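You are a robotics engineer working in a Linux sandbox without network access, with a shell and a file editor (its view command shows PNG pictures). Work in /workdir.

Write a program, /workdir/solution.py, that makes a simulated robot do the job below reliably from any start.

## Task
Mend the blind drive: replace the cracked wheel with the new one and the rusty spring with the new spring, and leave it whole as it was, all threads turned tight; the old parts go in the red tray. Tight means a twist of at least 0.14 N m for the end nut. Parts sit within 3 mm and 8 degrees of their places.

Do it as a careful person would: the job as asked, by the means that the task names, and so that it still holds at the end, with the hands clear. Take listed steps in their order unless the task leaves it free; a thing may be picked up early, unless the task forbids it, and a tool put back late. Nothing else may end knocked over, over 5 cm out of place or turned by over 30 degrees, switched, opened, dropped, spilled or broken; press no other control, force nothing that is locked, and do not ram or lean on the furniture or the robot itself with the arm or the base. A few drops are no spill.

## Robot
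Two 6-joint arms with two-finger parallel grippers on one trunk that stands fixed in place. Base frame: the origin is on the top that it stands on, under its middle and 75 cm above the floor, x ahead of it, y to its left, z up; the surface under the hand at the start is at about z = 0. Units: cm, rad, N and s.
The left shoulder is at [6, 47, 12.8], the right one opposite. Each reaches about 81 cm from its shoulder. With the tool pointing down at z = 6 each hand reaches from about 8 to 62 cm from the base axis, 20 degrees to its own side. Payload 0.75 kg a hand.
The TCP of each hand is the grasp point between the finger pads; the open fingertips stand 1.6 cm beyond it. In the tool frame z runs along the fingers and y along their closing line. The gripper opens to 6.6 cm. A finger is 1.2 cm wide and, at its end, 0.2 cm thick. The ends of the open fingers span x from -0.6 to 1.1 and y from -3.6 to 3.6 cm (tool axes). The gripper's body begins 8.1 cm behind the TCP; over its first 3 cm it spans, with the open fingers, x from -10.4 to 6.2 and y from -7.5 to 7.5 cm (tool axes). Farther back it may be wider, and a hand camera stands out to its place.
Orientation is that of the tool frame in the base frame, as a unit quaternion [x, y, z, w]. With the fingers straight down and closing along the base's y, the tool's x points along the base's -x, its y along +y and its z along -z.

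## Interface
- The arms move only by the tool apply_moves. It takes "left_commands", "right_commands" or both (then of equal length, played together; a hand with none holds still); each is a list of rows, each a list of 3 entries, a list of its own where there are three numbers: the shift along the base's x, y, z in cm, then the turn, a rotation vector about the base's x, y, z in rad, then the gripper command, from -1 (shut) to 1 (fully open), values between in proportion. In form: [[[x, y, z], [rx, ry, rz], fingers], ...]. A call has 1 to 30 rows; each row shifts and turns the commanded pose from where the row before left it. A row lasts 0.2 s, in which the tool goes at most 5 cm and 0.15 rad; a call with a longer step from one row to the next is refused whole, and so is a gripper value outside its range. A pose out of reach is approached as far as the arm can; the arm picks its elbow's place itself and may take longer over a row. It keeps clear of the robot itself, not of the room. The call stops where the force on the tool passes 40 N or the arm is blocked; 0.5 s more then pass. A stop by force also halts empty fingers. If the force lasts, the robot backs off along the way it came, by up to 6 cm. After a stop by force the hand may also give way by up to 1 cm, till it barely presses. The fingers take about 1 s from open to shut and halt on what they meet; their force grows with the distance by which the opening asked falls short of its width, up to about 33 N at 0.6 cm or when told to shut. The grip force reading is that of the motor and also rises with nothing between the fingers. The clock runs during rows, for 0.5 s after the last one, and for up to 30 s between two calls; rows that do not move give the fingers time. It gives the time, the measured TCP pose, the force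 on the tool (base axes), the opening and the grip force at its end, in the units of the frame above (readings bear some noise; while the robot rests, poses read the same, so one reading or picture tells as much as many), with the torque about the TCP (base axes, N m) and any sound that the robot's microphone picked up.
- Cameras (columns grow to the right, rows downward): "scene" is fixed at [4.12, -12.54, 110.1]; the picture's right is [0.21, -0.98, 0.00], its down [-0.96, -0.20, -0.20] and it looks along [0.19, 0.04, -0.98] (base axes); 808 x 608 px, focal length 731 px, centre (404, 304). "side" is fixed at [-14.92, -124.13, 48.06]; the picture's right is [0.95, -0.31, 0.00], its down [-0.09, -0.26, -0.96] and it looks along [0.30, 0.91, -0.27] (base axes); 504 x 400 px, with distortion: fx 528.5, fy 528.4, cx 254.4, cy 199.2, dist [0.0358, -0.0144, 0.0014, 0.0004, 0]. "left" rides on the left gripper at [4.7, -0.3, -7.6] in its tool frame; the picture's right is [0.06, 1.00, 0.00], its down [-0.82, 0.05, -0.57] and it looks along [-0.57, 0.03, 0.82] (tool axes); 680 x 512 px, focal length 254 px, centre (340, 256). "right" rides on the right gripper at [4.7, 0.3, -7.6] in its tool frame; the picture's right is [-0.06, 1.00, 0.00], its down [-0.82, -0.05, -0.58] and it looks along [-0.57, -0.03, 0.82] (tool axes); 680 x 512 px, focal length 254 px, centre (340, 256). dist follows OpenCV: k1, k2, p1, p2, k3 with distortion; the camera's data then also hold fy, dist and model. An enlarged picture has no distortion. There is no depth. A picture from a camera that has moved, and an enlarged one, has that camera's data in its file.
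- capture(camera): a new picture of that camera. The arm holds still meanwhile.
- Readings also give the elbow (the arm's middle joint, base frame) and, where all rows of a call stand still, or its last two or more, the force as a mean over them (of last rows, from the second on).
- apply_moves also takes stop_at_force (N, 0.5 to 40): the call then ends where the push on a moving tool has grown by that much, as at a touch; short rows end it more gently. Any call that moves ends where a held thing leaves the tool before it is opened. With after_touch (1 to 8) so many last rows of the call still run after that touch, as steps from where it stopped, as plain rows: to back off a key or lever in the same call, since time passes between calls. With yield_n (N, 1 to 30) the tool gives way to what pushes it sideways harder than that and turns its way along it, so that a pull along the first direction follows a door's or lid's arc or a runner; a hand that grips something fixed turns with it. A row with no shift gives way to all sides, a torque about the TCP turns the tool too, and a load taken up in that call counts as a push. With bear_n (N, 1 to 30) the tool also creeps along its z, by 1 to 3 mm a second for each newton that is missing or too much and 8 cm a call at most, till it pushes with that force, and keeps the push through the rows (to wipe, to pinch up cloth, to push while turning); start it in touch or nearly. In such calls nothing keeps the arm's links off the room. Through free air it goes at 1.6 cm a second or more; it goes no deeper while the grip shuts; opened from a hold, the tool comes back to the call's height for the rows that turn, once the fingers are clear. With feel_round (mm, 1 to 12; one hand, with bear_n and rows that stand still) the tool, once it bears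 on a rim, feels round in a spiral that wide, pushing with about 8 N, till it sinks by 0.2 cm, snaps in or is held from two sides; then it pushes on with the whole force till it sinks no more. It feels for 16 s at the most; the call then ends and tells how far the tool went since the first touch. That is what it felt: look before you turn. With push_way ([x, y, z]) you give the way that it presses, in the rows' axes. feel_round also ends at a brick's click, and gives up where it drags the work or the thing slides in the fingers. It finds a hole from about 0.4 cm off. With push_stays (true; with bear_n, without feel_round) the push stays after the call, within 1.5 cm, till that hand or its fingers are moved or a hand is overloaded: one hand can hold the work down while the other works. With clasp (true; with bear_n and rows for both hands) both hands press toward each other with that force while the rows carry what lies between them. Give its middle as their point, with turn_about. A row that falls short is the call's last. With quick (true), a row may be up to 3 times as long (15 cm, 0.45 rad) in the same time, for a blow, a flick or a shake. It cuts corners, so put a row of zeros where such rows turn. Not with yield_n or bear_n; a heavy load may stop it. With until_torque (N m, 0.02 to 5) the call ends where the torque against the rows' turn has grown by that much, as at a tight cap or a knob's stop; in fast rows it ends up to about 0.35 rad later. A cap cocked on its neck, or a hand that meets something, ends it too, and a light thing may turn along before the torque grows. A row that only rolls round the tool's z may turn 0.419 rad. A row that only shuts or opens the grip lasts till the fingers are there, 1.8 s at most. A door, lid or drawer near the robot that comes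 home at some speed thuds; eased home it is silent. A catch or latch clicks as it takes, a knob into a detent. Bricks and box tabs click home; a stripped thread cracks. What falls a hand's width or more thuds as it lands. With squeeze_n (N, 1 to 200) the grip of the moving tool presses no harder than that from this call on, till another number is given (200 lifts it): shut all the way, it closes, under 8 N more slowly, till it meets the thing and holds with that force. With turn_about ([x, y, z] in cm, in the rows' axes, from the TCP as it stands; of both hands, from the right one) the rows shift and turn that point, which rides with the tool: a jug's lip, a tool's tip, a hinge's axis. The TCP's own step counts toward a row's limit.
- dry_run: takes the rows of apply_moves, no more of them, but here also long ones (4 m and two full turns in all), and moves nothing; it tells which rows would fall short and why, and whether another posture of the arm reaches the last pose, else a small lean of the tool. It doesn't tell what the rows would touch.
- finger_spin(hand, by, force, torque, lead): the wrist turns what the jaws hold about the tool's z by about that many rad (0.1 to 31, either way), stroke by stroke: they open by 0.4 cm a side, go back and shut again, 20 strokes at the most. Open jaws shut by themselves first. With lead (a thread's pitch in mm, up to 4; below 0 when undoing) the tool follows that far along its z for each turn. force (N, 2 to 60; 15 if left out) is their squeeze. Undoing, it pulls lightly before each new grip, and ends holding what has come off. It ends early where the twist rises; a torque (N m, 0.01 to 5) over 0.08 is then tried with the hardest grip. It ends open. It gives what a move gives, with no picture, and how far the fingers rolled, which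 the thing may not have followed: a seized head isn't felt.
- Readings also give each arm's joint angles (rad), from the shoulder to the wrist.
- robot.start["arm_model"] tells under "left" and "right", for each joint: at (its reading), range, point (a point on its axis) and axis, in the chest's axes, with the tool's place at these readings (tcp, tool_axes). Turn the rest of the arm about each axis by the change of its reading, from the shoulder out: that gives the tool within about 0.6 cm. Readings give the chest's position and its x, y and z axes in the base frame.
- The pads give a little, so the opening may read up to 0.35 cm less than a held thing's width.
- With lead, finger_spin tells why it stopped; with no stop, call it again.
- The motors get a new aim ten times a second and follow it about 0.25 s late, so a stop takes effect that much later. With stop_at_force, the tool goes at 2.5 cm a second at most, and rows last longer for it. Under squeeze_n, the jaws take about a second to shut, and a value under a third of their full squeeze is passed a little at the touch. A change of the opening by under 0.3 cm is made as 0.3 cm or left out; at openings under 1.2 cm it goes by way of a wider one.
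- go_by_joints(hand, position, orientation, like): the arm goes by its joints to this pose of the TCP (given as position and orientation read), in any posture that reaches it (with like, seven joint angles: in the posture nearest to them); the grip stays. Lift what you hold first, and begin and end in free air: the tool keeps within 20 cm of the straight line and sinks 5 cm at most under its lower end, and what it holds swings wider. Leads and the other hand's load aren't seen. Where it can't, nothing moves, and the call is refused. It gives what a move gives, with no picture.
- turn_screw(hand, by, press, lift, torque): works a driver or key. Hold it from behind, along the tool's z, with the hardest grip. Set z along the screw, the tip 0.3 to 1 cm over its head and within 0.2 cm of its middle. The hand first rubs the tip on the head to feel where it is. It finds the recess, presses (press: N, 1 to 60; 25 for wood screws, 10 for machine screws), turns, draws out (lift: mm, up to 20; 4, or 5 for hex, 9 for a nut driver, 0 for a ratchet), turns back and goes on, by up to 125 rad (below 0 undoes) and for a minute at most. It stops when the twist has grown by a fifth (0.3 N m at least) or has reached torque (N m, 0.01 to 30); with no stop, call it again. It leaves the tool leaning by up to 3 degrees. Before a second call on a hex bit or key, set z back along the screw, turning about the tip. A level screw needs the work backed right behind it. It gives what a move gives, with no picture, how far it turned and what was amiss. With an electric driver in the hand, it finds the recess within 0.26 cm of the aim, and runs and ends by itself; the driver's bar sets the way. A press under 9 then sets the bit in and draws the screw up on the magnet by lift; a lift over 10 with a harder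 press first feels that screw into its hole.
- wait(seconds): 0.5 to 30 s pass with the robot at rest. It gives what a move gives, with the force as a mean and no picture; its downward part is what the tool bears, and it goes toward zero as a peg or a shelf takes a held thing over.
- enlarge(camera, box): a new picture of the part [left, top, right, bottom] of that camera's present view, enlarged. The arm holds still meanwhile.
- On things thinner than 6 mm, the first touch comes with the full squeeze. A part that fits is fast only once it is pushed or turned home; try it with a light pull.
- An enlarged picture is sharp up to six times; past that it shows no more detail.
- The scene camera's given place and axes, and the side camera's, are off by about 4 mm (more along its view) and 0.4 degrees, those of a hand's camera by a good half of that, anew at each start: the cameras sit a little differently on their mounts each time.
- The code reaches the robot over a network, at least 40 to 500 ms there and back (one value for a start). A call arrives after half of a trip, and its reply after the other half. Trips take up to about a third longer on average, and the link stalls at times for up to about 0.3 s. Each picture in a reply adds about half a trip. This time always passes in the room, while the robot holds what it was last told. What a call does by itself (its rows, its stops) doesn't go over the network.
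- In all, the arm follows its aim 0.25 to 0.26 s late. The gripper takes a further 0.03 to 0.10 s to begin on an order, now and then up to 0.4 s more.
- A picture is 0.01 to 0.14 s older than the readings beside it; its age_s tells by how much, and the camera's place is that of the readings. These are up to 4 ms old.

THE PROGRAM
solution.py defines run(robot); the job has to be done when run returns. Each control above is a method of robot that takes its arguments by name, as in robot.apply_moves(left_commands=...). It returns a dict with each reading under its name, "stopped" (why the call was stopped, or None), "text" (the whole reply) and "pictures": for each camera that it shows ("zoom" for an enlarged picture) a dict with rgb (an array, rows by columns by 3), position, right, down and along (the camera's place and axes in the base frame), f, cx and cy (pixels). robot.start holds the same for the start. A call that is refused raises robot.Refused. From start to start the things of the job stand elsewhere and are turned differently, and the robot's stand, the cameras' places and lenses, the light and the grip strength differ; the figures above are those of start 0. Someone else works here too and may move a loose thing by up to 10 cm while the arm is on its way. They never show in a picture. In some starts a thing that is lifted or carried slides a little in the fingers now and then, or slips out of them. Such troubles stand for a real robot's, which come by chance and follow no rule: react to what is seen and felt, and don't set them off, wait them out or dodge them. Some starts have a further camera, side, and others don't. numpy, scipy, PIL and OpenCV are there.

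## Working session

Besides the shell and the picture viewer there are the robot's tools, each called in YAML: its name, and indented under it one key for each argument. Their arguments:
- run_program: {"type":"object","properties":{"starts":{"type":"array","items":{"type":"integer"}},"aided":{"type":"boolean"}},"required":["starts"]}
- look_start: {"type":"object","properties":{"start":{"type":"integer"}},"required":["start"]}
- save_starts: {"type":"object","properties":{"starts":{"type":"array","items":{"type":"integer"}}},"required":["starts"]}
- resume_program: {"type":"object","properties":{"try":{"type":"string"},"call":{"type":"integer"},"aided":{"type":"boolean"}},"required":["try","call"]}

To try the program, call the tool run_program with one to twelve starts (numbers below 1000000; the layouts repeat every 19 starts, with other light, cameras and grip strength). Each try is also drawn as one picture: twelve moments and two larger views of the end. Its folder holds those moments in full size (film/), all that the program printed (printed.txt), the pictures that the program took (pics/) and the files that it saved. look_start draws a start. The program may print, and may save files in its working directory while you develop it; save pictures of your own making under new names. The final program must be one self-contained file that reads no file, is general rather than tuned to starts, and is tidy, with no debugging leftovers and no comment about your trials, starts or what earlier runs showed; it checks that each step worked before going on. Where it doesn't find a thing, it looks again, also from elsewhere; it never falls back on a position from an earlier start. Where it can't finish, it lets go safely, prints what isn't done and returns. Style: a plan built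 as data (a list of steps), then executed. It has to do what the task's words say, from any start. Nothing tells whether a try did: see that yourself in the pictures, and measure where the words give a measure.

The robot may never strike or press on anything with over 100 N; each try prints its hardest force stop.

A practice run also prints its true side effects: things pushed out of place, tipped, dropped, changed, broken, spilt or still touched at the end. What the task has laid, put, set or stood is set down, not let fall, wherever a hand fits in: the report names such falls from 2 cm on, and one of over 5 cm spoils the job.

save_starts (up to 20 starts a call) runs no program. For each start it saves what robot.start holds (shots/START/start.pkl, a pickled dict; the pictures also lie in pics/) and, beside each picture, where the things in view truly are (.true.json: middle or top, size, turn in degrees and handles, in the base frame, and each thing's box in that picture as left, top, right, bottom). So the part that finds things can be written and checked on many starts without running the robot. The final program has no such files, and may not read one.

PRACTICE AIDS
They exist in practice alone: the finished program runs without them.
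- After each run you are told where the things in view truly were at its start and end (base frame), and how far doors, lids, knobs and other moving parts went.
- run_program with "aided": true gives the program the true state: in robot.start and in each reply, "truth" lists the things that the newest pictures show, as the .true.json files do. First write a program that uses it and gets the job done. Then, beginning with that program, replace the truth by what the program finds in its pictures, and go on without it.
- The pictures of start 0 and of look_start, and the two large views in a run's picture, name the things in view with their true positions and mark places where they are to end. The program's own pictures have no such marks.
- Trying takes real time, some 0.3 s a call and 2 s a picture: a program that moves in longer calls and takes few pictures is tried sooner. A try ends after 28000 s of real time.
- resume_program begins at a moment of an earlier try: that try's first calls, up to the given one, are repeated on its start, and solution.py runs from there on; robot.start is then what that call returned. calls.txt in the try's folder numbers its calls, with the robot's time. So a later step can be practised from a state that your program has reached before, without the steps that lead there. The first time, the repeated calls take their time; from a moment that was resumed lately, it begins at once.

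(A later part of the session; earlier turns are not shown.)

```bash
cd /workdir; ls -R runs/002_start0; cat runs/002_start0/calls.txt; head -c 2500 runs/002_start0/printed.txt; python3 -c "
from PIL import Image
import glob
f=sorted(glob.glob('runs/002_start0/pics/*zoom*.png'))
print(f)
W=Image.new('RGB',(1616,1216))
for k in range(4): W.paste(Image.open(f[k]),(808*(k%2),608*(k//2)))
W.save('tmp/a.png')
W=Image.new('RGB',(808*3,1216))
for k in range(6): W.paste(Image.open(f[4+k]),(808*(k%3),608*(k//3)))
W.save('tmp/b.png')
"
```

```text
runs/002_start0:
calls.txt
film
film.png
pics
printed.txt
solution.py

runs/002_start0/film:
00_0s.png
01_0s.png
02_0s.png
03_0s.png
04_0s.png
05_0s.png
06_2s.png
07_2s.png
08_2s.png
09_2s.png
10_2s.png
11_2s.png

runs/002_start0/pics:
000_left.json
000_left.png
000_right.json
000_right.png
000_scene.json
000_scene.png
000_side.json
000_side.png
001_zoom.json
001_zoom.png
002_zoom.json
002_zoom.png
003_zoom.json
003_zoom.png
004_zoom.json
004_zoom.png
005_zoom.json
005_zoom.png
006_zoom.json
006_zoom.png
007_zoom.json
007_zoom.png
008_zoom.json
008_zoom.png
009_zoom.json
009_zoom.png
010_zoom.json
010_zoom.png
1 0.1 s enlarge
2 0.3 s enlarge
3 0.6 s enlarge
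4 0.8 s enlarge
5 1.0 s enlarge
6 1.3 s enlarge
7 1.5 s enlarge
8 1.7 s enlarge
9 1.9 s enlarge
10 2.2 s enlarge
dict_keys(['stopped', 'text', 'time_s', 'left_position', 'left_orientation', 'left_wrist_force', 'left_wrist_torque', 'left_opening', 'left_gripper_force', 'left_joint angles', 'left_elbow', 'right_position', 'right_orientation', 'right_wrist_force', 'right_wrist_torque', 'right_opening', 'right_gripper_force', 'right_joint angles', 'right_elbow', 'chest position', 'chest axes', 'truth', 'pictures', 'arm_model'])
{'name': 'blind bracket block', 'centre': [37.3, 15.5, 5.8], 'size': [14.0, 10.0, 10.3], 'yaw': -89.0, 'tilt': 0, 'foot_top_z': [0.6, 10.9]}
{'name': 'chain guard', 'centre': [37.3, 15.5, 3.9], 'size': [5.7, 5.7, 1.5], 'yaw': -89.0, 'tilt': 0, 'foot_top_z': [3.1, 4.6]}
{'name': 'new wheel', 'centre': [13.9, 19.0, 1.8], 'size': [4.8, 4.8, 2.6], 'yaw': -159.0, 'tilt': 14, 'foot_top_z': [-0.2, 3.8]}
{'name': 'new spring', 'centre': [26.2, -0.7, 1.5], 'size': [1.8, 1.8, 1.8], 'yaw': 13.0, 'tilt': 0, 'foot_top_z': [0.6, 2.4]}
{'name': 'tube adapter', 'centre': [37.3, 15.5, 6.5], 'size': [3.6, 3.6, 3.6], 'yaw': -89.0, 'tilt': 0, 'foot_top_z': [4.8, 8.3]}
{'name': 'brass collar', 'centre': [37.3, 15.5, 8.8], 'size': [2.6, 2.6, 0.9], 'yaw': -89.0, 'tilt': 0, 'foot_top_z': [8.3, 9.2]}
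{'name': 'end nut', 'centre': [37.3, 15.5, 10.0], 'size': [2.9, 2.9, 1.4], 'yaw': -89.0, 'tilt': 0, 'foot_top_z': [9.3, 10.7]}
{'name': 'cracked wheel', 'centre': [37.3, 15.5, 4.7], 'size': [4.8, 4.8, 2.6], 'yaw': -89.0, 'tilt': 0, 'foot_top_z': [3.4, 6.0]}
{'name': 'red tray', 'top': [19.6, -28.3, 1.0], 'size': [12.2, 9.2], 'yaw': -93.0}
{'name': 'square bowl', 'centre': [48.3, 55.8, 17.1], 'size': [9.4, 9.4, 4.4], 'yaw': -68.0, 'tilt': 0, 'foot_top_z': [14.9, 19.3]}
{'name': 'square bowl', 'centre': [54.0, -44.1, 2.2], 'size': [9.4, 9.4, 4.4], 'yaw': -82.0, 'tilt': 0, 'foot_top_z': [0.0, 4.4]}
{'name': 'wire rack', 'centre': [52.0, 63.8, 8.6], 'size': [33.0, 21.1, 17.1], 'yaw': -80.0, 'tilt': 0, 'foot_top_z': [0.0, 17.1]}
{'name': 'square bowl', 'centre': [45.4, 68.5, 17.2], 'size': [9.4, 9.4, 4.4], 'yaw': -86.0, 'tilt': 179, 'foot_top_z': [14.9, 19.5]}
{'name': 'red tray', 'centre': [19.6, -28.3, 1.7], 'size': [13.0, 10.0, 2.2], 'yaw': -93.0, 'tilt': 0, 'foot_top_z': [0.6, 2.8]}
{'name': 'square bowl', 'centre': [54.8, 69.9, 17.1], 'size': [9.4, 9.4, 4.4], 'yaw': -71.0, 'tilt': 180, 'foot_top_z': [14.9, 19.3]}
dict_keys(['stopped', 'text', '5.05 times; it has an f, cx and cy of its own', 'truth', 'pictures']) dict_keys(['zoom']) {'position': array([  4.12, -12.54, 110.1 ])['runs/002_start0/pics/001_zoom.png', 'runs/002_start0/pics/002_zoom.png', 'runs/002_start0/pics/003_zoom.png', 'runs/002_start0/pics/004_zoom.png', 'runs/002_start0/pics/005_zoom.png', 'runs/002_start0/pics/006_zoom.png', 'runs/002_start0/pics/007_zoom.png', 'runs/002_start0/pics/008_zoom.png', 'runs/002_start0/pics/009_zoom.png', 'runs/002_start0/pics/010_zoom.png']
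```

View /workdir/tmp/a.png

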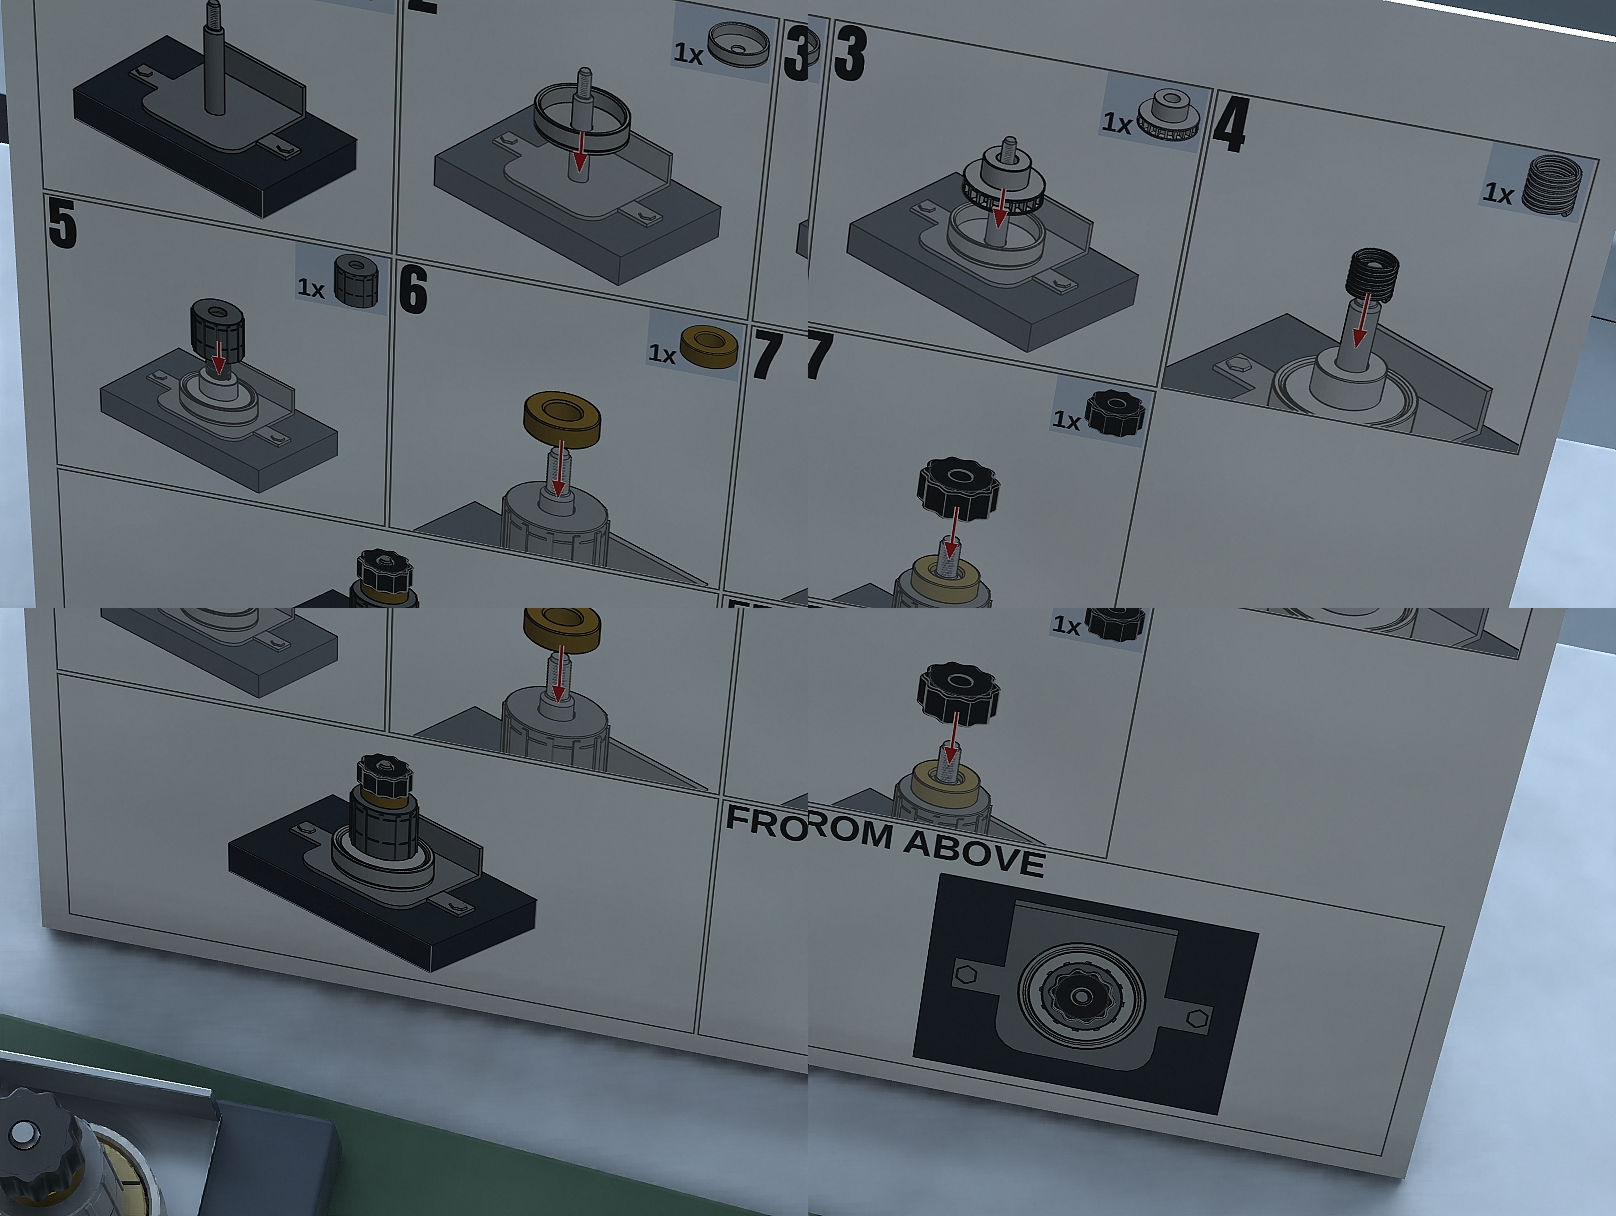

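View /workdir/tmp/b.png

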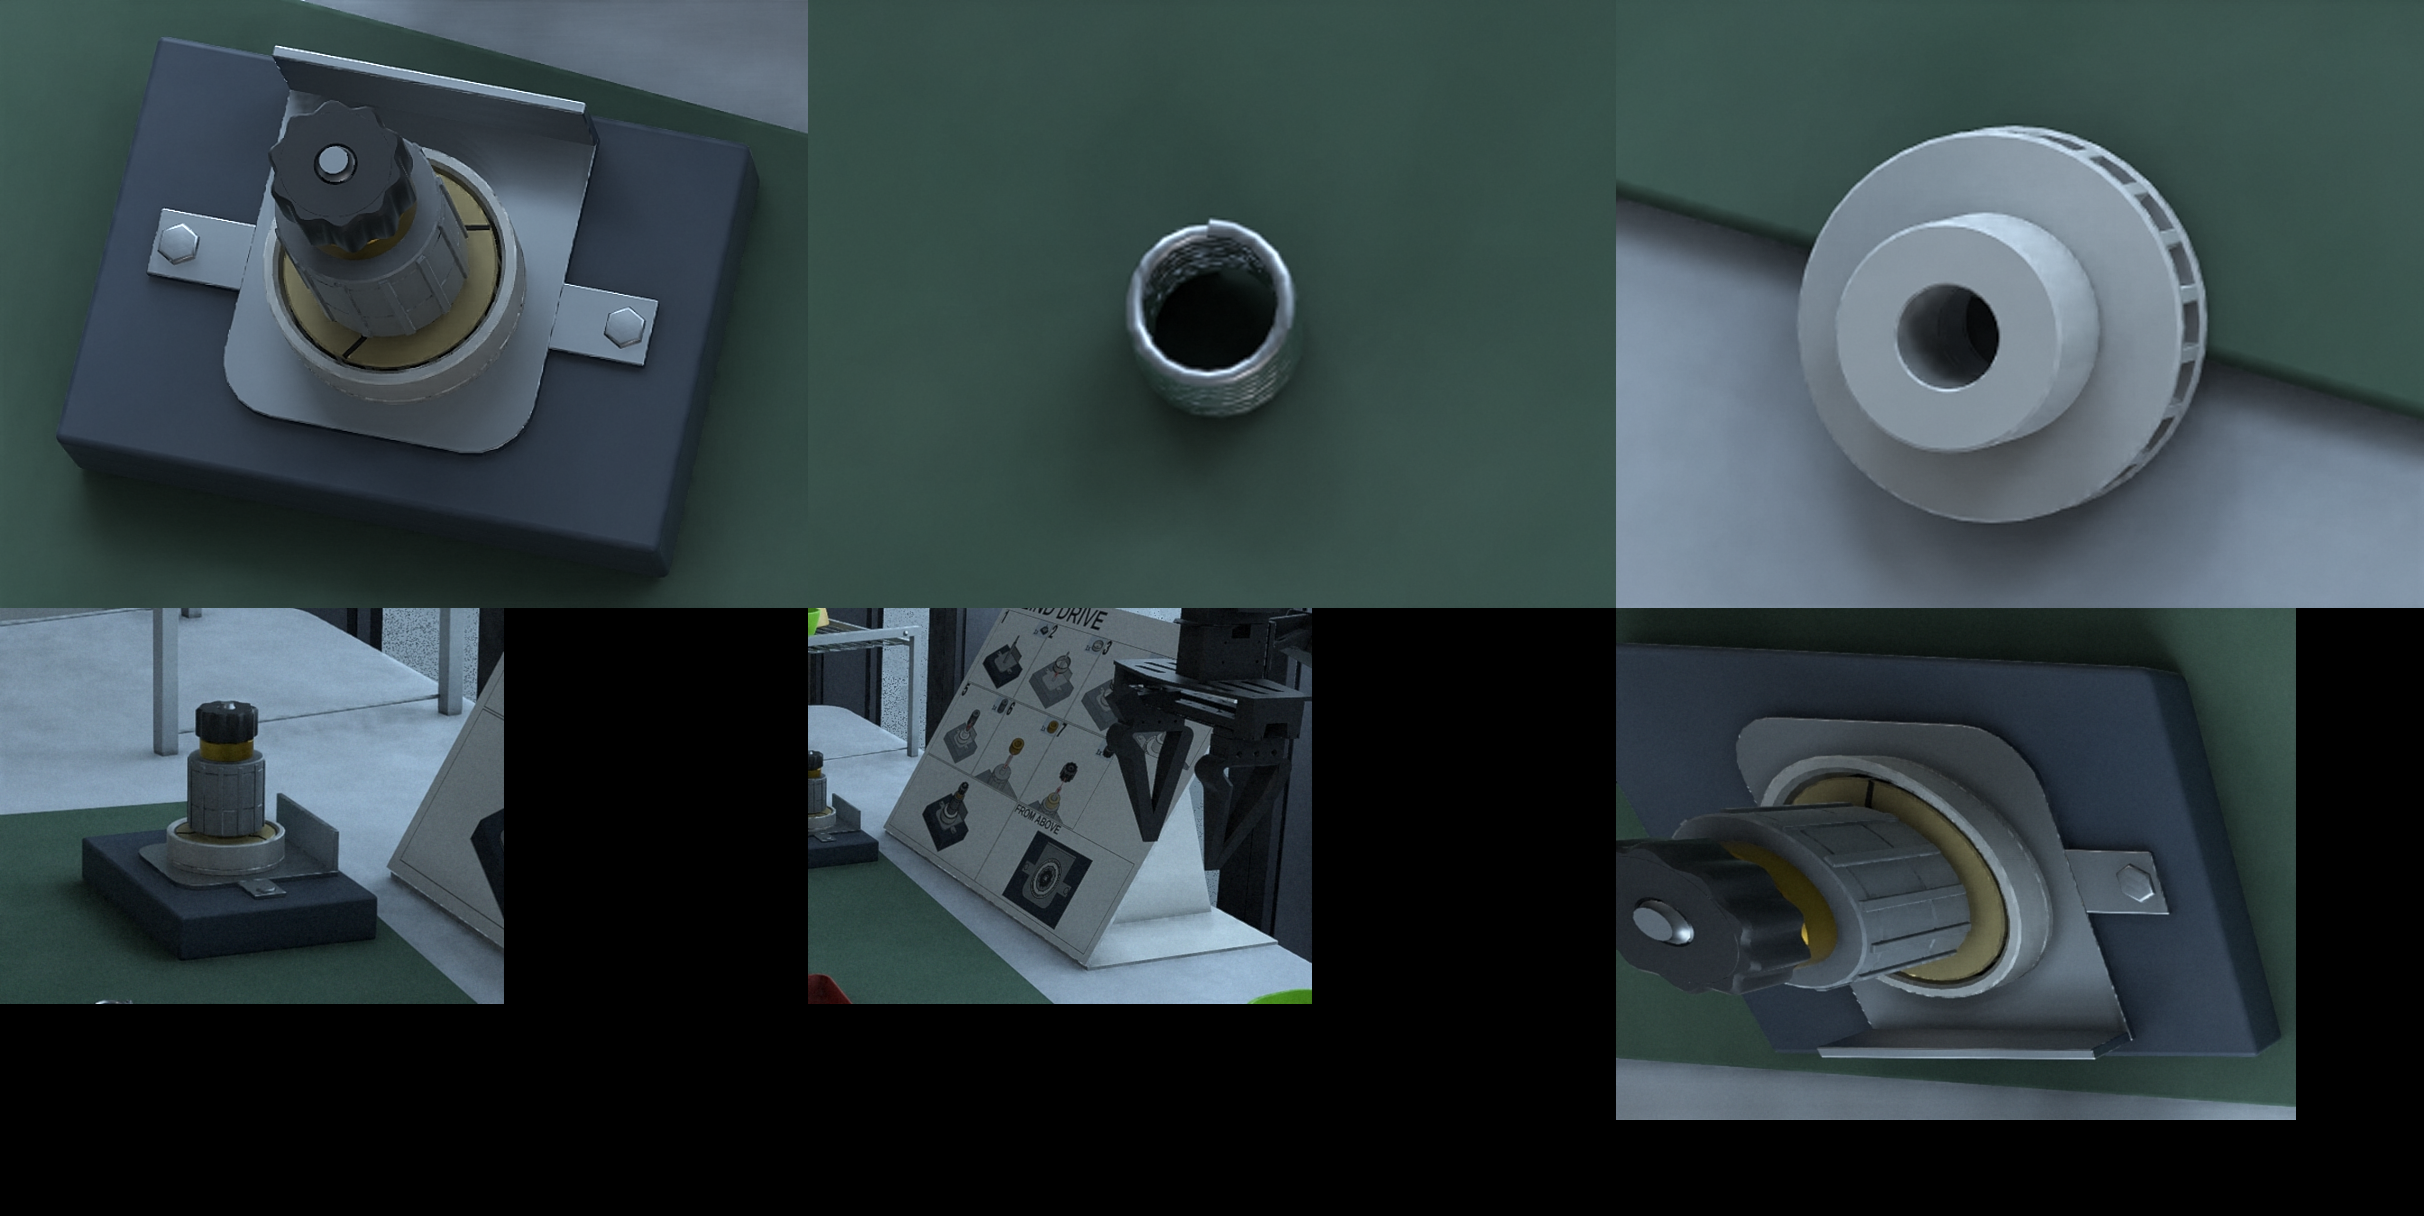

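```bash
cd /workdir; cat > solution.py <<'E'
import numpy as np, time
from scipy.spatial.transform import Rotation as Rot
def run(robot):
    s=robot.start
    def show(r,tag):
        print(tag, r['time_s'], r['left_position'], np.round(np.degrees((Rot.from_quat(r['left_orientation'])*Rot.from_quat([0,1,0,0]).inv()).as_rotvec()),2), r['left_wrist_force'], r['left_wrist_torque'], r['left_joint angles'], r['stopped'], list(r.get('pictures',{})))
    show(s,'start')
    t=time.time()
    d=np.array([37.3,15.5,17])-s['left_position']
    r=robot.apply_moves(left_commands=[[(d/8).tolist(),[0,0,0],1]]*8); show(r,'go'); print(r['text']); print(time.time()-t)
    r=robot.wait(seconds=1); show(r,'wait')
    r=robot.capture(camera='left'); print(r['text'],time.time()-t)
    r=robot.enlarge(camera='left',box=[200,50,480,260]); print(r['text'],time.time()-t)
    for ax in range(3):
        for sg in [1]*6+[-1]*10:
            v=[0,0,0]; v[ax]=0.1*sg
            r=robot.apply_moves(left_commands=[[v,[0,0,0],1]]); show(r,str(v))
    print(time.time()-t)
    for k in range(4):
        r=robot.apply_moves(left_commands=[[[0,0,0],[0,0,0.39],1]]*2); show(r,'roll')
        r=robot.capture(camera='left')
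    print(time.time()-t)
    r=robot.dry_run(left_commands=[[[0,-30,0],[0,0,0],1]]); print(r)
E
```

```text
(no output)
```

run_program:
  starts: [0]

```text
start 0: the program ran to its end; ended at 51 s after 61 calls; force stops 0; side effects: none; picture: runs/003_start0/film.png
truly, at the start (base frame, cm): blind bracket block middle [37.3, 15.5, 5.8], turned -89.0 degrees; chain guard middle [37.3, 15.5, 3.9], turned -89.0 degrees; new wheel middle [13.9, 19.0, 1.8], turned -159.0 degrees; new spring middle [26.2, -0.7, 1.5], turned 13.0 degrees; tube adapter middle [37.3, 15.5, 6.5], turned -89.0 degrees; brass collar middle [37.3, 15.5, 8.8], turned -89.0 degrees; end nut middle [37.3, 15.5, 10.0], turned -89.0 degrees; cracked wheel middle [37.3, 15.5, 4.7], turned -89.0 degrees; red tray top [19.6, -28.3, 1.0], turned -93.0 degrees; square bowl middle [48.3, 55.8, 17.1], turned -68.0 degrees; square bowl middle [54.0, -44.1, 2.2], turned -82.0 degrees; wire rack middle [52.0, 63.8, 8.6], turned -80.0 degrees; square bowl middle [45.4, 68.5, 17.2], turned -86.0 degrees; red tray middle [19.6, -28.3, 1.7], turned -93.0 degrees; square bowl middle [54.8, 69.9, 17.1], turned -71.0 degrees
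truly, at the end (base frame, cm): blind bracket block middle [37.3, 15.5, 5.8], turned -89.0 degrees; chain guard middle [37.3, 15.5, 3.9], turned -89.0 degrees; new wheel middle [13.9, 19.0, 1.8], turned -159.0 degrees; new spring middle [26.2, -0.7, 1.5], turned 13.0 degrees; tube adapter middle [37.3, 15.5, 6.5], turned -89.0 degrees; brass collar middle [37.3, 15.5, 8.8], turned -89.0 degrees; end nut middle [37.3, 15.5, 10.0], turned -89.0 degrees; cracked wheel middle [37.3, 15.5, 4.7], turned -89.0 degrees; red tray top [19.6, -28.3, 1.0], turned -93.0 degrees; square bowl middle [54.0, -44.1, 2.2], turned -82.0 degrees; green work board middle [28.3, -0.7, 0.3], turned -93.0 degrees; blind drive leaflet middle [57.4, -1.2, 13.3], turned -89.0 degrees; red tray middle [19.6, -28.3, 1.7], turned -93.0 degrees; square bowl middle [48.3, 55.8, 17.1], turned -68.0 degrees
, 1.517, 0.796] None []
[0, 0, -0.1] 38.2 [36.84, 15.44, 17.15] [1.26 1.26 0.  ] [-2.6, 4.3, -2.1] [-0.03, -0.04, -0.06] [0.796, 0.309, 0.0, 1.344, 0.0, 1.518, 0.796] None []
[0, 0, -0.1] 39.0 [36.87, 15.4, 17.16] [1.15 1.15 0.  ] [-1.9, 1.9, -1.0] [0.03, 0.01, -0.05] [0.796, 0.309, 0.0, 1.342, 0.0, 1.517, 0.796] None []
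[0, 0, -0.1] 39.9 [36.94, 15.32, 17.17] [0.92 0.92 0.  ] [0.2, 0.2, -0.1] [0.0, 0.05, -0.03] [0.796, 0.309, 0.0, 1.342, 0.0, 1.511, 0.796] None []
[0, 0, -0.1] 40.8 [36.97, 15.29, 17.16] [0.8 0.8 0. ] [-0.9, 2.9, 0.3] [0.02, 0.04, -0.02] [0.798, 0.311, 0.0, 1.342, 0.0, 1.51, 0.796] None []
[0, 0, -0.1] 41.6 [36.99, 15.27, 17.15] [0.8  0.69 0.  ] [0.1, 1.7, 0.1] [0.01, 0.05, -0.03] [0.798, 0.311, 0.0, 1.342, 0.0, 1.508, 0.796] None []
[0, 0, -0.1] 42.5 [37.03, 15.24, 17.12] [0.69 0.57 0.  ] [-0.1, 1.1, 1.2] [0.04, 0.06, 0.0] [0.798, 0.311, 0.0, 1.342, 0.0, 1.504, 0.796] None []
[0, 0, -0.1] 43.3 [37.08, 15.19, 17.09] [0.46 0.46 0.  ] [0.5, 0.1, 0.8] [0.05, 0.04, -0.01] [0.798, 0.311, 0.0, 1.344, 0.0, 1.501, 0.796] None []
[0, 0, -0.1] 44.2 [37.1, 15.18, 17.01] [0.46 0.34 0.  ] [0.8, -1.0, 1.4] [0.01, 0.05, -0.02] [0.798, 0.311, 0.0, 1.346, 0.0, 1.497, 0.796] None []
[0, 0, -0.1] 45.0 [37.11, 15.15, 16.89] [0.46 0.46 0.  ] [0.0, 0.5, 1.3] [0.01, 0.04, -0.02] [0.798, 0.312, 0.0, 1.346, 0.0, 1.496, 0.796] None []
[0, 0, -0.1] 45.9 [37.1, 15.15, 16.78] [0.46 0.46 0.  ] [0.3, -1.0, 2.7] [0.05, 0.02, -0.01] [0.798, 0.312, 0.0, 1.349, 0.0, 1.492, 0.796] None []
51.390435457229614
roll 47.1 [37.03, 15.19, 16.61] [ 0.82  0.35 44.41] [0.0, -0.4, 0.8] [-0.01, -0.01, -0.02] [0.798, 0.314, 0.0, 1.356, 0.0, 1.489, 1.573] None []
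roll 48.4 [36.91, 15.26, 16.43] [ 1.4   0.13 88.54] [0.4, 0.8, 0.6] [-0.01, -0.03, -0.05] [0.798, 0.314, 0.0, 1.361, 0.003, 1.489, 2.342] None []
roll 49.9 [36.96, 15.12, 16.4] [  1.29  -0.   129.17] [1.5, -2.9, 1.8] [0.04, 0.01, -0.1] [0.798, 0.314, 0.0, 1.361, 0.007, 1.482, 3.051] None []
roll 51.0 [36.96, 15.13, 16.39] [  1.29   0.14 129.53] [1.6, -1.6, 0.2] [0.03, 0.01, 0.01] [0.798, 0.314, 0.0, 1.361, 0.007, 1.482, 3.056] None []
79.69877004623413
{'stopped': None, 'text': 'left hand would fall short: row 1 (row 1: joint 6 at its end (1 is at the shoulder); short by 28.9 cm and 0.017 rad; no clear posture reaches the last pose from here)', 'left hand would fall short': 'row 1 (row 1: joint 6 at its end (1 is at the shoulder); short by 28.9 cm and 0.017 rad; no clear posture reaches the last pose from here)', 'pictures': {}}
```

```bash
cd /workdir; cut -c1-170 runs/003_start0/printed.txt; ls runs/003_start0/pics
```

```text
start 0.0 [37.95, 36.64, 23.38] [ 0.46  1.03 -0.11] [-0.2, 0.0, 0.3] [-0.02, 0.02, 0.0] [0.314, -0.065, 0.0, 1.627, 0.0, 1.6, 0.312] None ['scene', 'right', 'left', 'side
go 2.2 [37.11, 15.92, 16.65] [ 1.15  1.03 -0.23] [-3.5, 3.5, -2.0] [0.0, -0.05, -0.06] [0.785, 0.304, 0.0, 1.368, 0.0, 1.496, 0.78] None []
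time_s: 2.2
left_position: [37.11, 15.92, 16.65]
left_orientation: [0.002, 1.0, 0.01, -0.009]
left_wrist_force: [-3.5, 3.5, -2.0]
left_wrist_torque: [0.0, -0.05, -0.06]
left_opening: 6.6
left_gripper_force: 0.0
left_joint angles: [0.785, 0.304, 0.0, 1.368, 0.0, 1.496, 0.78]
left_elbow: [16.4, 36.58, 39.71]
right_position: [39.5, -46.96, 20.26]
right_orientation: [-0.003, 1.0, 0.001, -0.009]
right_wrist_force: [0.8, 0.1, 0.1]
right_wrist_torque: [-0.02, -0.06, -0.01]
right_opening: 6.6
right_gripper_force: 0.1
right_joint angles: [0.0, -0.065, 0.0, 1.733, 0.002, 1.492, -0.005]
right_elbow: [10.01, -46.98, 43.1]
left joints allow a turn about the tool's z of: [3.84, -2.269]
chest position: [0.0, -0.01, 12.8]
chest axes: [[1.0, 0.0, 0.0], [0.0, 1.0, 0.0], [0.0, 0.0, 1.0]]
2.42471981048584
wait 3.9 [37.16, 15.86, 16.66] [ 1.15  1.03 -0.23] [-3.5, 4.3, -1.4] [-0.03, -0.04, -0.06] [0.785, 0.305, 0.0, 1.365, 0.0, 1.497, 0.782] None []
taken 9.887197971343994
2.43 times; it has an f, cx and cy of its own 16.20454239845276
[0.1, 0, 0] 5.2 [37.21, 15.81, 16.68] [ 1.15  1.03 -0.23] [-4.0, 3.3, -1.8] [-0.04, -0.04, -0.04] [0.785, 0.307, 0.0, 1.361, 0.0, 1.499, 0.782] None []
[0.1, 0, 0] 6.0 [37.24, 15.77, 16.7] [ 1.15  1.03 -0.23] [-4.2, 3.4, -1.8] [0.0, -0.05, -0.02] [0.785, 0.311, 0.0, 1.356, 0.0, 1.501, 0.782] None []
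[0.1, 0, 0] 6.9 [37.32, 15.68, 16.65] [ 1.15  1.03 -0.23] [-3.9, 4.8, -1.8] [-0.03, -0.04, -0.03] [0.785, 0.316, 0.0, 1.351, 0.0, 1.503, 0.782] None []
[0.1, 0, 0] 8.0 [37.34, 15.68, 16.65] [ 1.15  1.03 -0.23] [-4.2, 3.4, -1.7] [0.02, -0.01, 0.05] [0.785, 0.316, 0.0, 1.349, 0.0, 1.503, 0.782] None []
[0.1, 0, 0] 8.9 [37.43, 15.62, 16.71] [ 1.15  1.03 -0.23] [-3.8, 3.8, -1.1] [-0.03, -0.04, 0.0] [0.785, 0.318, 0.0, 1.346, 0.0, 1.504, 0.78] None []
[0.1, 0, 0] 9.7 [37.46, 15.6, 16.73] [ 1.15  1.03 -0.23] [-4.8, 4.1, -1.8] [-0.07, -0.04, 0.06] [0.784, 0.321, 0.0, 1.34, 0.0, 1.506, 0.78] None []
[-0.1, 0, 0] 10.6 [37.48, 15.59, 16.73] [ 1.15  1.03 -0.23] [-3.2, 3.1, -0.6] [-0.02, 0.02, 0.05] [0.784, 0.321, 0.0, 1.34, 0.0, 1.506, 0.78] None []
[-0.1, 0, 0] 11.5 [37.49, 15.58, 16.73] [ 1.03  1.03 -0.23] [-3.0, 2.3, -0.5] [0.03, 0.04, 0.0] [0.784, 0.321, 0.0, 1.34, 0.0, 1.506, 0.78] None []
[-0.1, 0, 0] 12.3 [37.55, 15.52, 16.75] [ 0.92  0.92 -0.23] [1.9, -0.8, 0.3] [0.06, -0.02, -0.01] [0.784, 0.321, 0.0, 1.339, 0.0, 1.504, 0.78] None []
[-0.1, 0, 0] 13.2 [37.54, 15.52, 16.74] [ 0.92  0.92 -0.23] [1.6, -1.0, 0.7] [0.02, 0.01, 0.02] [0.784, 0.321, 0.0, 1.339, 0.0, 1.504, 0.78] None []
[-0.1, 0, 0] 14.1 [37.5, 15.54, 16.63] [ 1.03  0.92 -0.23] [2.7, -1.8, 0.7] [0.02, 0.04, -0.03] [0.784, 0.321, 0.0, 1.342, 0.0, 1.501, 0.78] None []
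[-0.1, 0, 0] 15.0 [37.49, 15.54, 16.62] [ 1.03  0.92 -0.23] [2.2, -3.4, 1.1] [-0.05, -0.03, -0.06] [0.784, 0.321, 0.0, 1.344, 0.0, 1.501, 0.78] None []
[-0.1, 0, 0] 15.8 [37.45, 15.59, 16.53] [ 1.15  1.03 -0.11] [3.2, -2.8, 1.1] [0.02, 0.02, -0.05] [0.785, 0.321, 0.0, 1.346, 0.0, 1.501, 0.782] None []
[-0.1, 0, 0] 16.7 [37.4, 15.57, 16.5] [1.15 1.03 0.  ] [4.2, -2.8, 1.1] [0.03, 0.0, -0.11] [0.785, 0.321, 0.0, 1.347, 0.0, 1.501, 0.785] None []
[-0.1, 0, 0] 17.6 [37.32, 15.64, 16.32] [1.26 1.26 0.  ] [4.0, -4.0, 0.6] [0.0, 0.02, -0.07] [0.785, 0.321, 0.0, 1.353, 0.0, 1.499, 0.785] None []
[-0.1, 0, 0] 18.4 [37.2, 15.64, 16.11] [1.37 1.37 0.  ] [5.3, -4.5, 1.1] [0.03, 0.02, -0.07] [0.787, 0.321, 0.0, 1.36, 0.0, 1.496, 0.787] None []
[0, 0.1, 0] 19.3 [37.18, 15.65, 16.11] [1.37 1.37 0.  ] [5.7, -3.4, 0.2] [0.03, 0.05, -0.06] [0.787, 0.319, 0.0, 1.361, 0.0, 1.496, 0.787] None []
[0, 0.1, 0] 20.1 [37.14, 15.72, 16.17] [1.37 1.37 0.  ] [3.9, -4.0, 1.1] [0.05, 0.01, -0.02] [0.787, 0.318, 0.0, 1.365, 0.0, 1.494, 0.787] None []
[0, 0.1, 0] 21.0 [37.06, 15.78, 16.17] [1.37 1.37 0.  ] [4.3, -3.3, 1.9] [0.02, 0.02, 0.03] [0.787, 0.312, 0.0, 1.37, 0.0, 1.494, 0.787] None []
[0, 0.1, 0] 21.9 [37.02, 15.82, 16.21] [1.37 1.37 0.  ] [4.8, -4.1, 0.9] [0.02, 0.02, 0.04] [0.787, 0.311, 0.0, 1.372, 0.0, 1.494, 0.787] None []
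[0, 0.1, 0] 22.7 [37.01, 15.83, 16.21] [1.37 1.37 0.  ] [4.5, -3.8, 0.7] [0.01, 0.02, 0.01] [0.787, 0.311, 0.0, 1.374, 0.0, 1.494, 0.787] None []
[0, 0.1, 0] 23.6 [36.92, 15.91, 16.14] [1.37 1.37 0.  ] [3.4, -4.0, 1.1] [0.01, 0.03, 0.02] [0.787, 0.307, 0.0, 1.379, 0.0, 1.491, 0.787] None []
[0, -0.1, 0] 24.4 [36.92, 15.92, 16.15] [1.37 1.37 0.  ] [3.5, -1.0, -0.3] [-0.05, 0.01, 0.03] [0.787, 0.307, 0.0, 1.379, 0.0, 1.491, 0.787] None []
[0, -0.1, 0] 25.3 [36.91, 15.93, 16.15] [1.37 1.37 0.  ] [2.3, -2.0, 0.4] [-0.01, -0.05, 0.0] [0.787, 0.307, 0.0, 1.379, 0.0, 1.491, 0.787] None []
[0, -0.1, 0] 26.1 [36.89, 15.95, 16.16] [1.49 1.37 0.  ] [0.8, -0.7, -1.4] [-0.02, -0.02, -0.04] [0.787, 0.307, 0.0, 1.381, 0.0, 1.492, 0.787] None []
[0, -0.1, 0] 27.0 [36.88, 15.95, 16.18] [1.49 1.37 0.  ] [0.8, 0.4, -0.9] [-0.02, -0.03, -0.02] [0.787, 0.307, 0.0, 1.379, 0.0, 1.492, 0.787] None []
[0, -0.1, 0] 27.9 [36.88, 15.96, 16.27] [1.49 1.49 0.  ] [-1.8, 2.6, -1.8] [0.03, -0.03, -0.04] [0.787, 0.305, 0.0, 1.379, 0.0, 1.494, 0.787] None []
[0, -0.1, 0] 28.7 [36.89, 15.95, 16.29] [1.49 1.49 0.  ] [-1.6, 2.5, -2.4] [-0.04, -0.06, -0.05] [0.789, 0.305, 0.0, 1.377, 0.0, 1.494, 0.787] None []
[0, -0.1, 0] 29.6 [36.91, 15.9, 16.36] [1.37 1.37 0.  ] [-2.3, 2.6, -2.5] [-0.04, -0.02, -0.03] [0.789, 0.305, 0.0, 1.375, 0.0, 1.496, 0.787] None []
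[0, -0.1, 0] 30.5 [36.96, 15.77, 16.52] [1.15 1.26 0.  ] [-2.7, 2.9, -2.0] [-0.07, -0.03, -0.06] [0.791, 0.305, 0.0, 1.368, 0.0, 1.496, 0.789] None []
[0, -0.1, 0] 31.3 [36.88, 15.7, 16.56] [1.15 1.15 0.  ] [-2.3, 3.6, -1.9] [-0.03, -0.01, -0.07] [0.792, 0.305, 0.0, 1.368, 0.0, 1.496, 0.792] None []
[0, -0.1, 0] 32.2 [36.94, 15.55, 16.72] [1.15 1.03 0.  ] [-3.7, 5.0, -2.0] [-0.02, -0.03, -0.06] [0.794, 0.309, 0.0, 1.36, 0.0, 1.501, 0.794] None []
[0, 0, 0.1] 33.0 [36.89, 15.49, 16.78] [1.15 1.15 0.  ] [-3.0, 4.1, -1.1] [-0.03, -0.02, -0.08] [0.796, 0.309, 0.0, 1.356, 0.0, 1.504, 0.796] None []
[0, 0, 0.1] 33.9 [36.87, 15.5, 16.8] [1.15 1.15 0.  ] [-2.6, 2.5, -2.1] [-0.03, -0.04, -0.04] [0.796, 0.309, 0.0, 1.356, 0.0, 1.506, 0.796] None []
[0, 0, 0.1] 34.8 [36.84, 15.51, 16.84] [1.15 1.15 0.  ] [-3.2, 3.5, -1.7] [-0.04, -0.04, -0.02] [0.796, 0.309, 0.0, 1.354, 0.0, 1.51, 0.796] None []
[0, 0, 0.1] 35.6 [36.84, 15.5, 16.98] [1.15 1.15 0.  ] [-3.2, 4.3, -1.7] [-0.01, -0.05, -0.06] [0.796, 0.309, 0.0, 1.349, 0.0, 1.511, 0.796] None []
[0, 0, 0.1] 36.5 [36.85, 15.5, 17.03] [1.26 1.26 0.  ] [-3.6, 2.9, -1.8] [0.0, -0.04, -0.07] [0.796, 0.309, 0.0, 1.347, 0.0, 1.515, 0.796] None []
[0, 0, 0.1] 37.4 [36.84, 15.5, 17.04] [1.26 1.26 0.  ] [-2.1, 2.5, -1.0] [-0.02, -0.03, -0.02] [0.796, 0.309, 0.0, 1.347, 0.0, 1.517, 0.796] None []
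[0, 0, -0.1] 38.2 [36.84, 15.44, 17.15] [1.26 1.26 0.  ] [-2.6, 4.3, -2.1] [-0.03, -0.04, -0.06] [0.796, 0.309, 0.0, 1.344, 0.0, 1.518, 0.796] None []
[0, 0, -0.1] 39.0 [36.87, 15.4, 17.16] [1.15 1.15 0.  ] [-1.9, 1.9, -1.0] [0.03, 0.01, -0.05] [0.796, 0.309, 0.0, 1.342, 0.0, 1.517, 0.796] None []
[0, 0, -0.1] 39.9 [36.94, 15.32, 17.17] [0.92 0.92 0.  ] [0.2, 0.2, -0.1] [0.0, 0.05, -0.03] [0.796, 0.309, 0.0, 1.342, 0.0, 1.511, 0.796] None []
[0, 0, -0.1] 40.8 [36.97, 15.29, 17.16] [0.8 0.8 0. ] [-0.9, 2.9, 0.3] [0.02, 0.04, -0.02] [0.798, 0.311, 0.0, 1.342, 0.0, 1.51, 0.796] None []
[0, 0, -0.1] 41.6 [36.99, 15.27, 17.15] [0.8  0.69 0.  ] [0.1, 1.7, 0.1] [0.01, 0.05, -0.03] [0.798, 0.311, 0.0, 1.342, 0.0, 1.508, 0.796] None []
[0, 0, -0.1] 42.5 [37.03, 15.24, 17.12] [0.69 0.57 0.  ] [-0.1, 1.1, 1.2] [0.04, 0.06, 0.0] [0.798, 0.311, 0.0, 1.342, 0.0, 1.504, 0.796] None []
[0, 0, -0.1] 43.3 [37.08, 15.19, 17.09] [0.46 0.46 0.  ] [0.5, 0.1, 0.8] [0.05, 0.04, -0.01] [0.798, 0.311, 0.0, 1.344, 0.0, 1.501, 0.796] None []
[0, 0, -0.1] 44.2 [37.1, 15.18, 17.01] [0.46 0.34 0.  ] [0.8, -1.0, 1.4] [0.01, 0.05, -0.02] [0.798, 0.311, 0.0, 1.346, 0.0, 1.497, 0.796] None []
[0, 0, -0.1] 45.0 [37.11, 15.15, 16.89] [0.46 0.46 0.  ] [0.0, 0.5, 1.3] [0.01, 0.04, -0.02] [0.798, 0.312, 0.0, 1.346, 0.0, 1.496, 0.796] None []
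[0, 0, -0.1] 45.9 [37.1, 15.15, 16.78] [0.46 0.46 0.  ] [0.3, -1.0, 2.7] [0.05, 0.02, -0.01] [0.798, 0.312, 0.0, 1.349, 0.0, 1.492, 0.796] None []
51.390435457229614
roll 47.1 [37.03, 15.19, 16.61] [ 0.82  0.35 44.41] [0.0, -0.4, 0.8] [-0.01, -0.01, -0.02] [0.798, 0.314, 0.0, 1.356, 0.0, 1.489, 1.573] None []
roll 48.4 [36.91, 15.26, 16.43] [ 1.4   0.13 88.54] [0.4, 0.8, 0.6] [-0.01, -0.03, -0.05] [0.798, 0.314, 0.0, 1.361, 0.003, 1.489, 2.342] None []
roll 49.9 [36.96, 15.12, 16.4] [  1.29  -0.   129.17] [1.5, -2.9, 1.8] [0.04, 0.01, -0.1] [0.798, 0.314, 0.0, 1.361, 0.007, 1.482, 3.051] None []
roll 51.0 [36.96, 15.13, 16.39] [  1.29   0.14 129.53] [1.6, -1.6, 0.2] [0.03, 0.01, 0.01] [0.798, 0.314, 0.0, 1.361, 0.007, 1.482, 3.056] None []
79.69877004623413
{'stopped': None, 'text': 'left hand would fall short: row 1 (row 1: joint 6 at its end (1 is at the shoulder); short by 28.9 cm and 0.017 rad; no clear posture reaches t
000_left.json
000_left.png
000_right.json
000_right.png
000_scene.json
000_scene.png
000_side.json
000_side.png
003_left.json
003_left.png
004_zoom.json
004_zoom.png
063_left.json
063_left.png
065_left.json
065_left.png
067_left.json
067_left.png
069_left.json
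069_left.png
```

```bash
cd /workdir; cat > mont.py <<'E'
import sys,glob
from PIL import Image, ImageDraw
# usage: mont.py out cols scale files...
out,cols,sc=sys.argv[1],int(sys.argv[2]),float(sys.argv[3])
fs=sys.argv[4:]
ims=[Image.open(f).convert('RGB') for f in fs]
ims=[i.resize((int(i.width*sc),int(i.height*sc)),Image.LANCZOS) for i in ims]
w=max(i.width for i in ims);h=max(i.height for i in ims)
W=Image.new('RGB',(w*cols,h*((len(ims)+cols-1)//cols)))
for k,i in enumerate(ims):
    ImageDraw.Draw(i).text((3,3),'/'.join(fs[k].split('/')[-3:]),fill=(255,255,0))
    W.paste(i,(w*(k%cols),h*(k//cols)))
W.save(out)
E
cd runs/003_start0/pics; python3 /workdir/mont.py /workdir/tmp/a.png 3 1 003_left.png 004_zoom.png 06*_left.png
```

```text
(no output)
```

View /workdir/tmp/a.png

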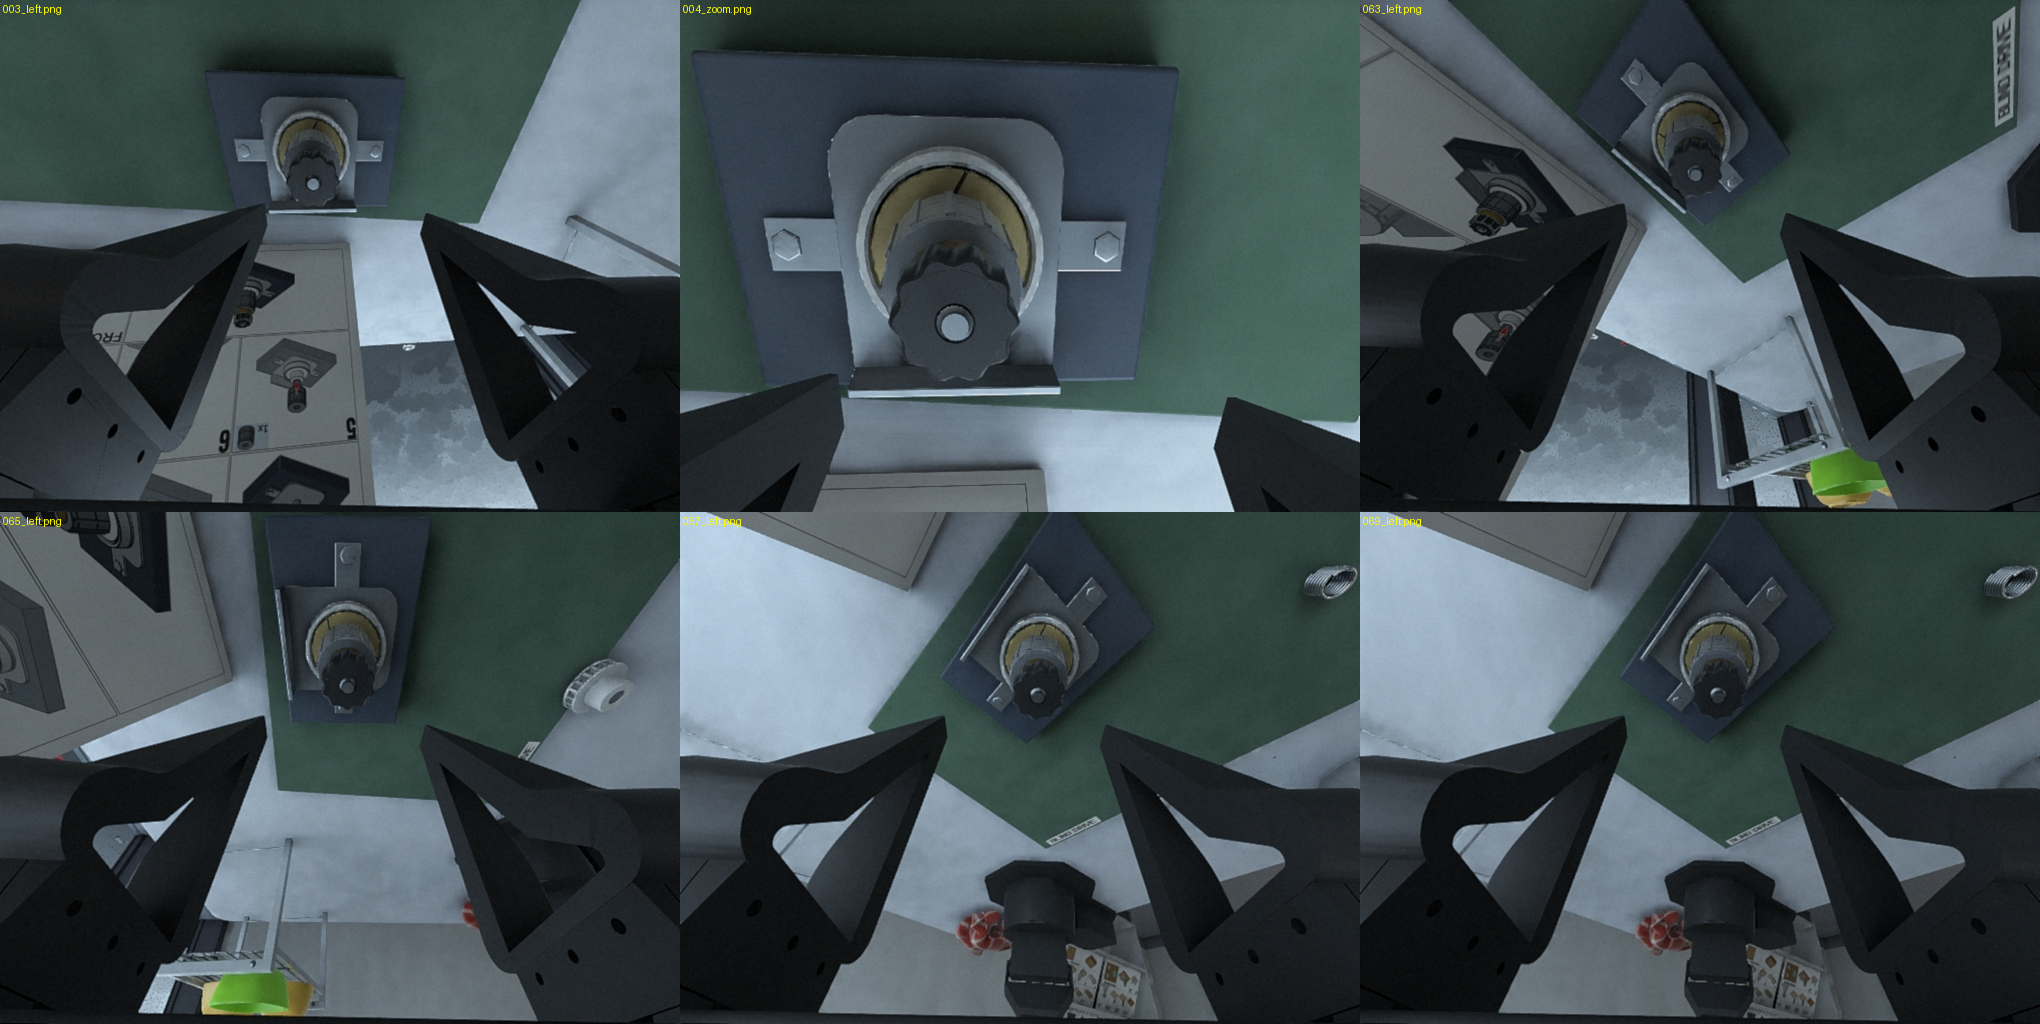

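```bash
cd /workdir; ls -ld --time-style=full-iso shots/* runs/* tmp/* runs/003_start0/* | awk '{print $6,$7,$9}' | sort
```

```text
1970-01-01 00:00:00.000000000 runs/003_start0/calls.txt
1970-01-01 00:00:00.000000000 runs/003_start0/film.png
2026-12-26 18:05:57.599519951 shots/0
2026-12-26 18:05:58.095519970 shots/1
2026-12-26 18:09:56.331528677 shots/3
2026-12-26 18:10:32.783530009 shots/2
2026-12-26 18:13:03.835535530 shots/5
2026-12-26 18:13:40.219536860 shots/4
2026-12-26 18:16:36.891543317 shots/6
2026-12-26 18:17:13.099544640 shots/7
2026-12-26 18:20:34.515552002 shots/8
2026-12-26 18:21:12.467553389 shots/9
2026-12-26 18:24:36.887560861 shots/10
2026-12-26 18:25:09.091562038 shots/11
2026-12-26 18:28:42.815569849 shots/12
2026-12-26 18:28:47.359570015 shots/13
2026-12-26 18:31:30.047575961 shots/14
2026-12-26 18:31:35.367576156 shots/15
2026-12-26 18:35:49.975585461 shots/16
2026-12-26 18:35:59.491585809 shots/17
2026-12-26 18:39:39.843593863 shots/18
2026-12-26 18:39:56.055594455 tmp/m0.png
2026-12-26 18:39:57.635594513 tmp/m1.png
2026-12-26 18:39:59.387594577 tmp/m2.png
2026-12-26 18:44:45.915605050 runs/002_start0
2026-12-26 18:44:58.083605494 tmp/b.png
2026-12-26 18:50:02.817674449 runs/003_start0/solution.py
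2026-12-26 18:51:23.331068090 runs/003_start0/pics
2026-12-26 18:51:23.808673911 runs/003_start0/printed.txt
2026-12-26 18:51:38.219620119 runs/003_start0/film
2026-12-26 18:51:38.227620119 runs/003_start0
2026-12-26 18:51:58.191620849 tmp/a.png
```

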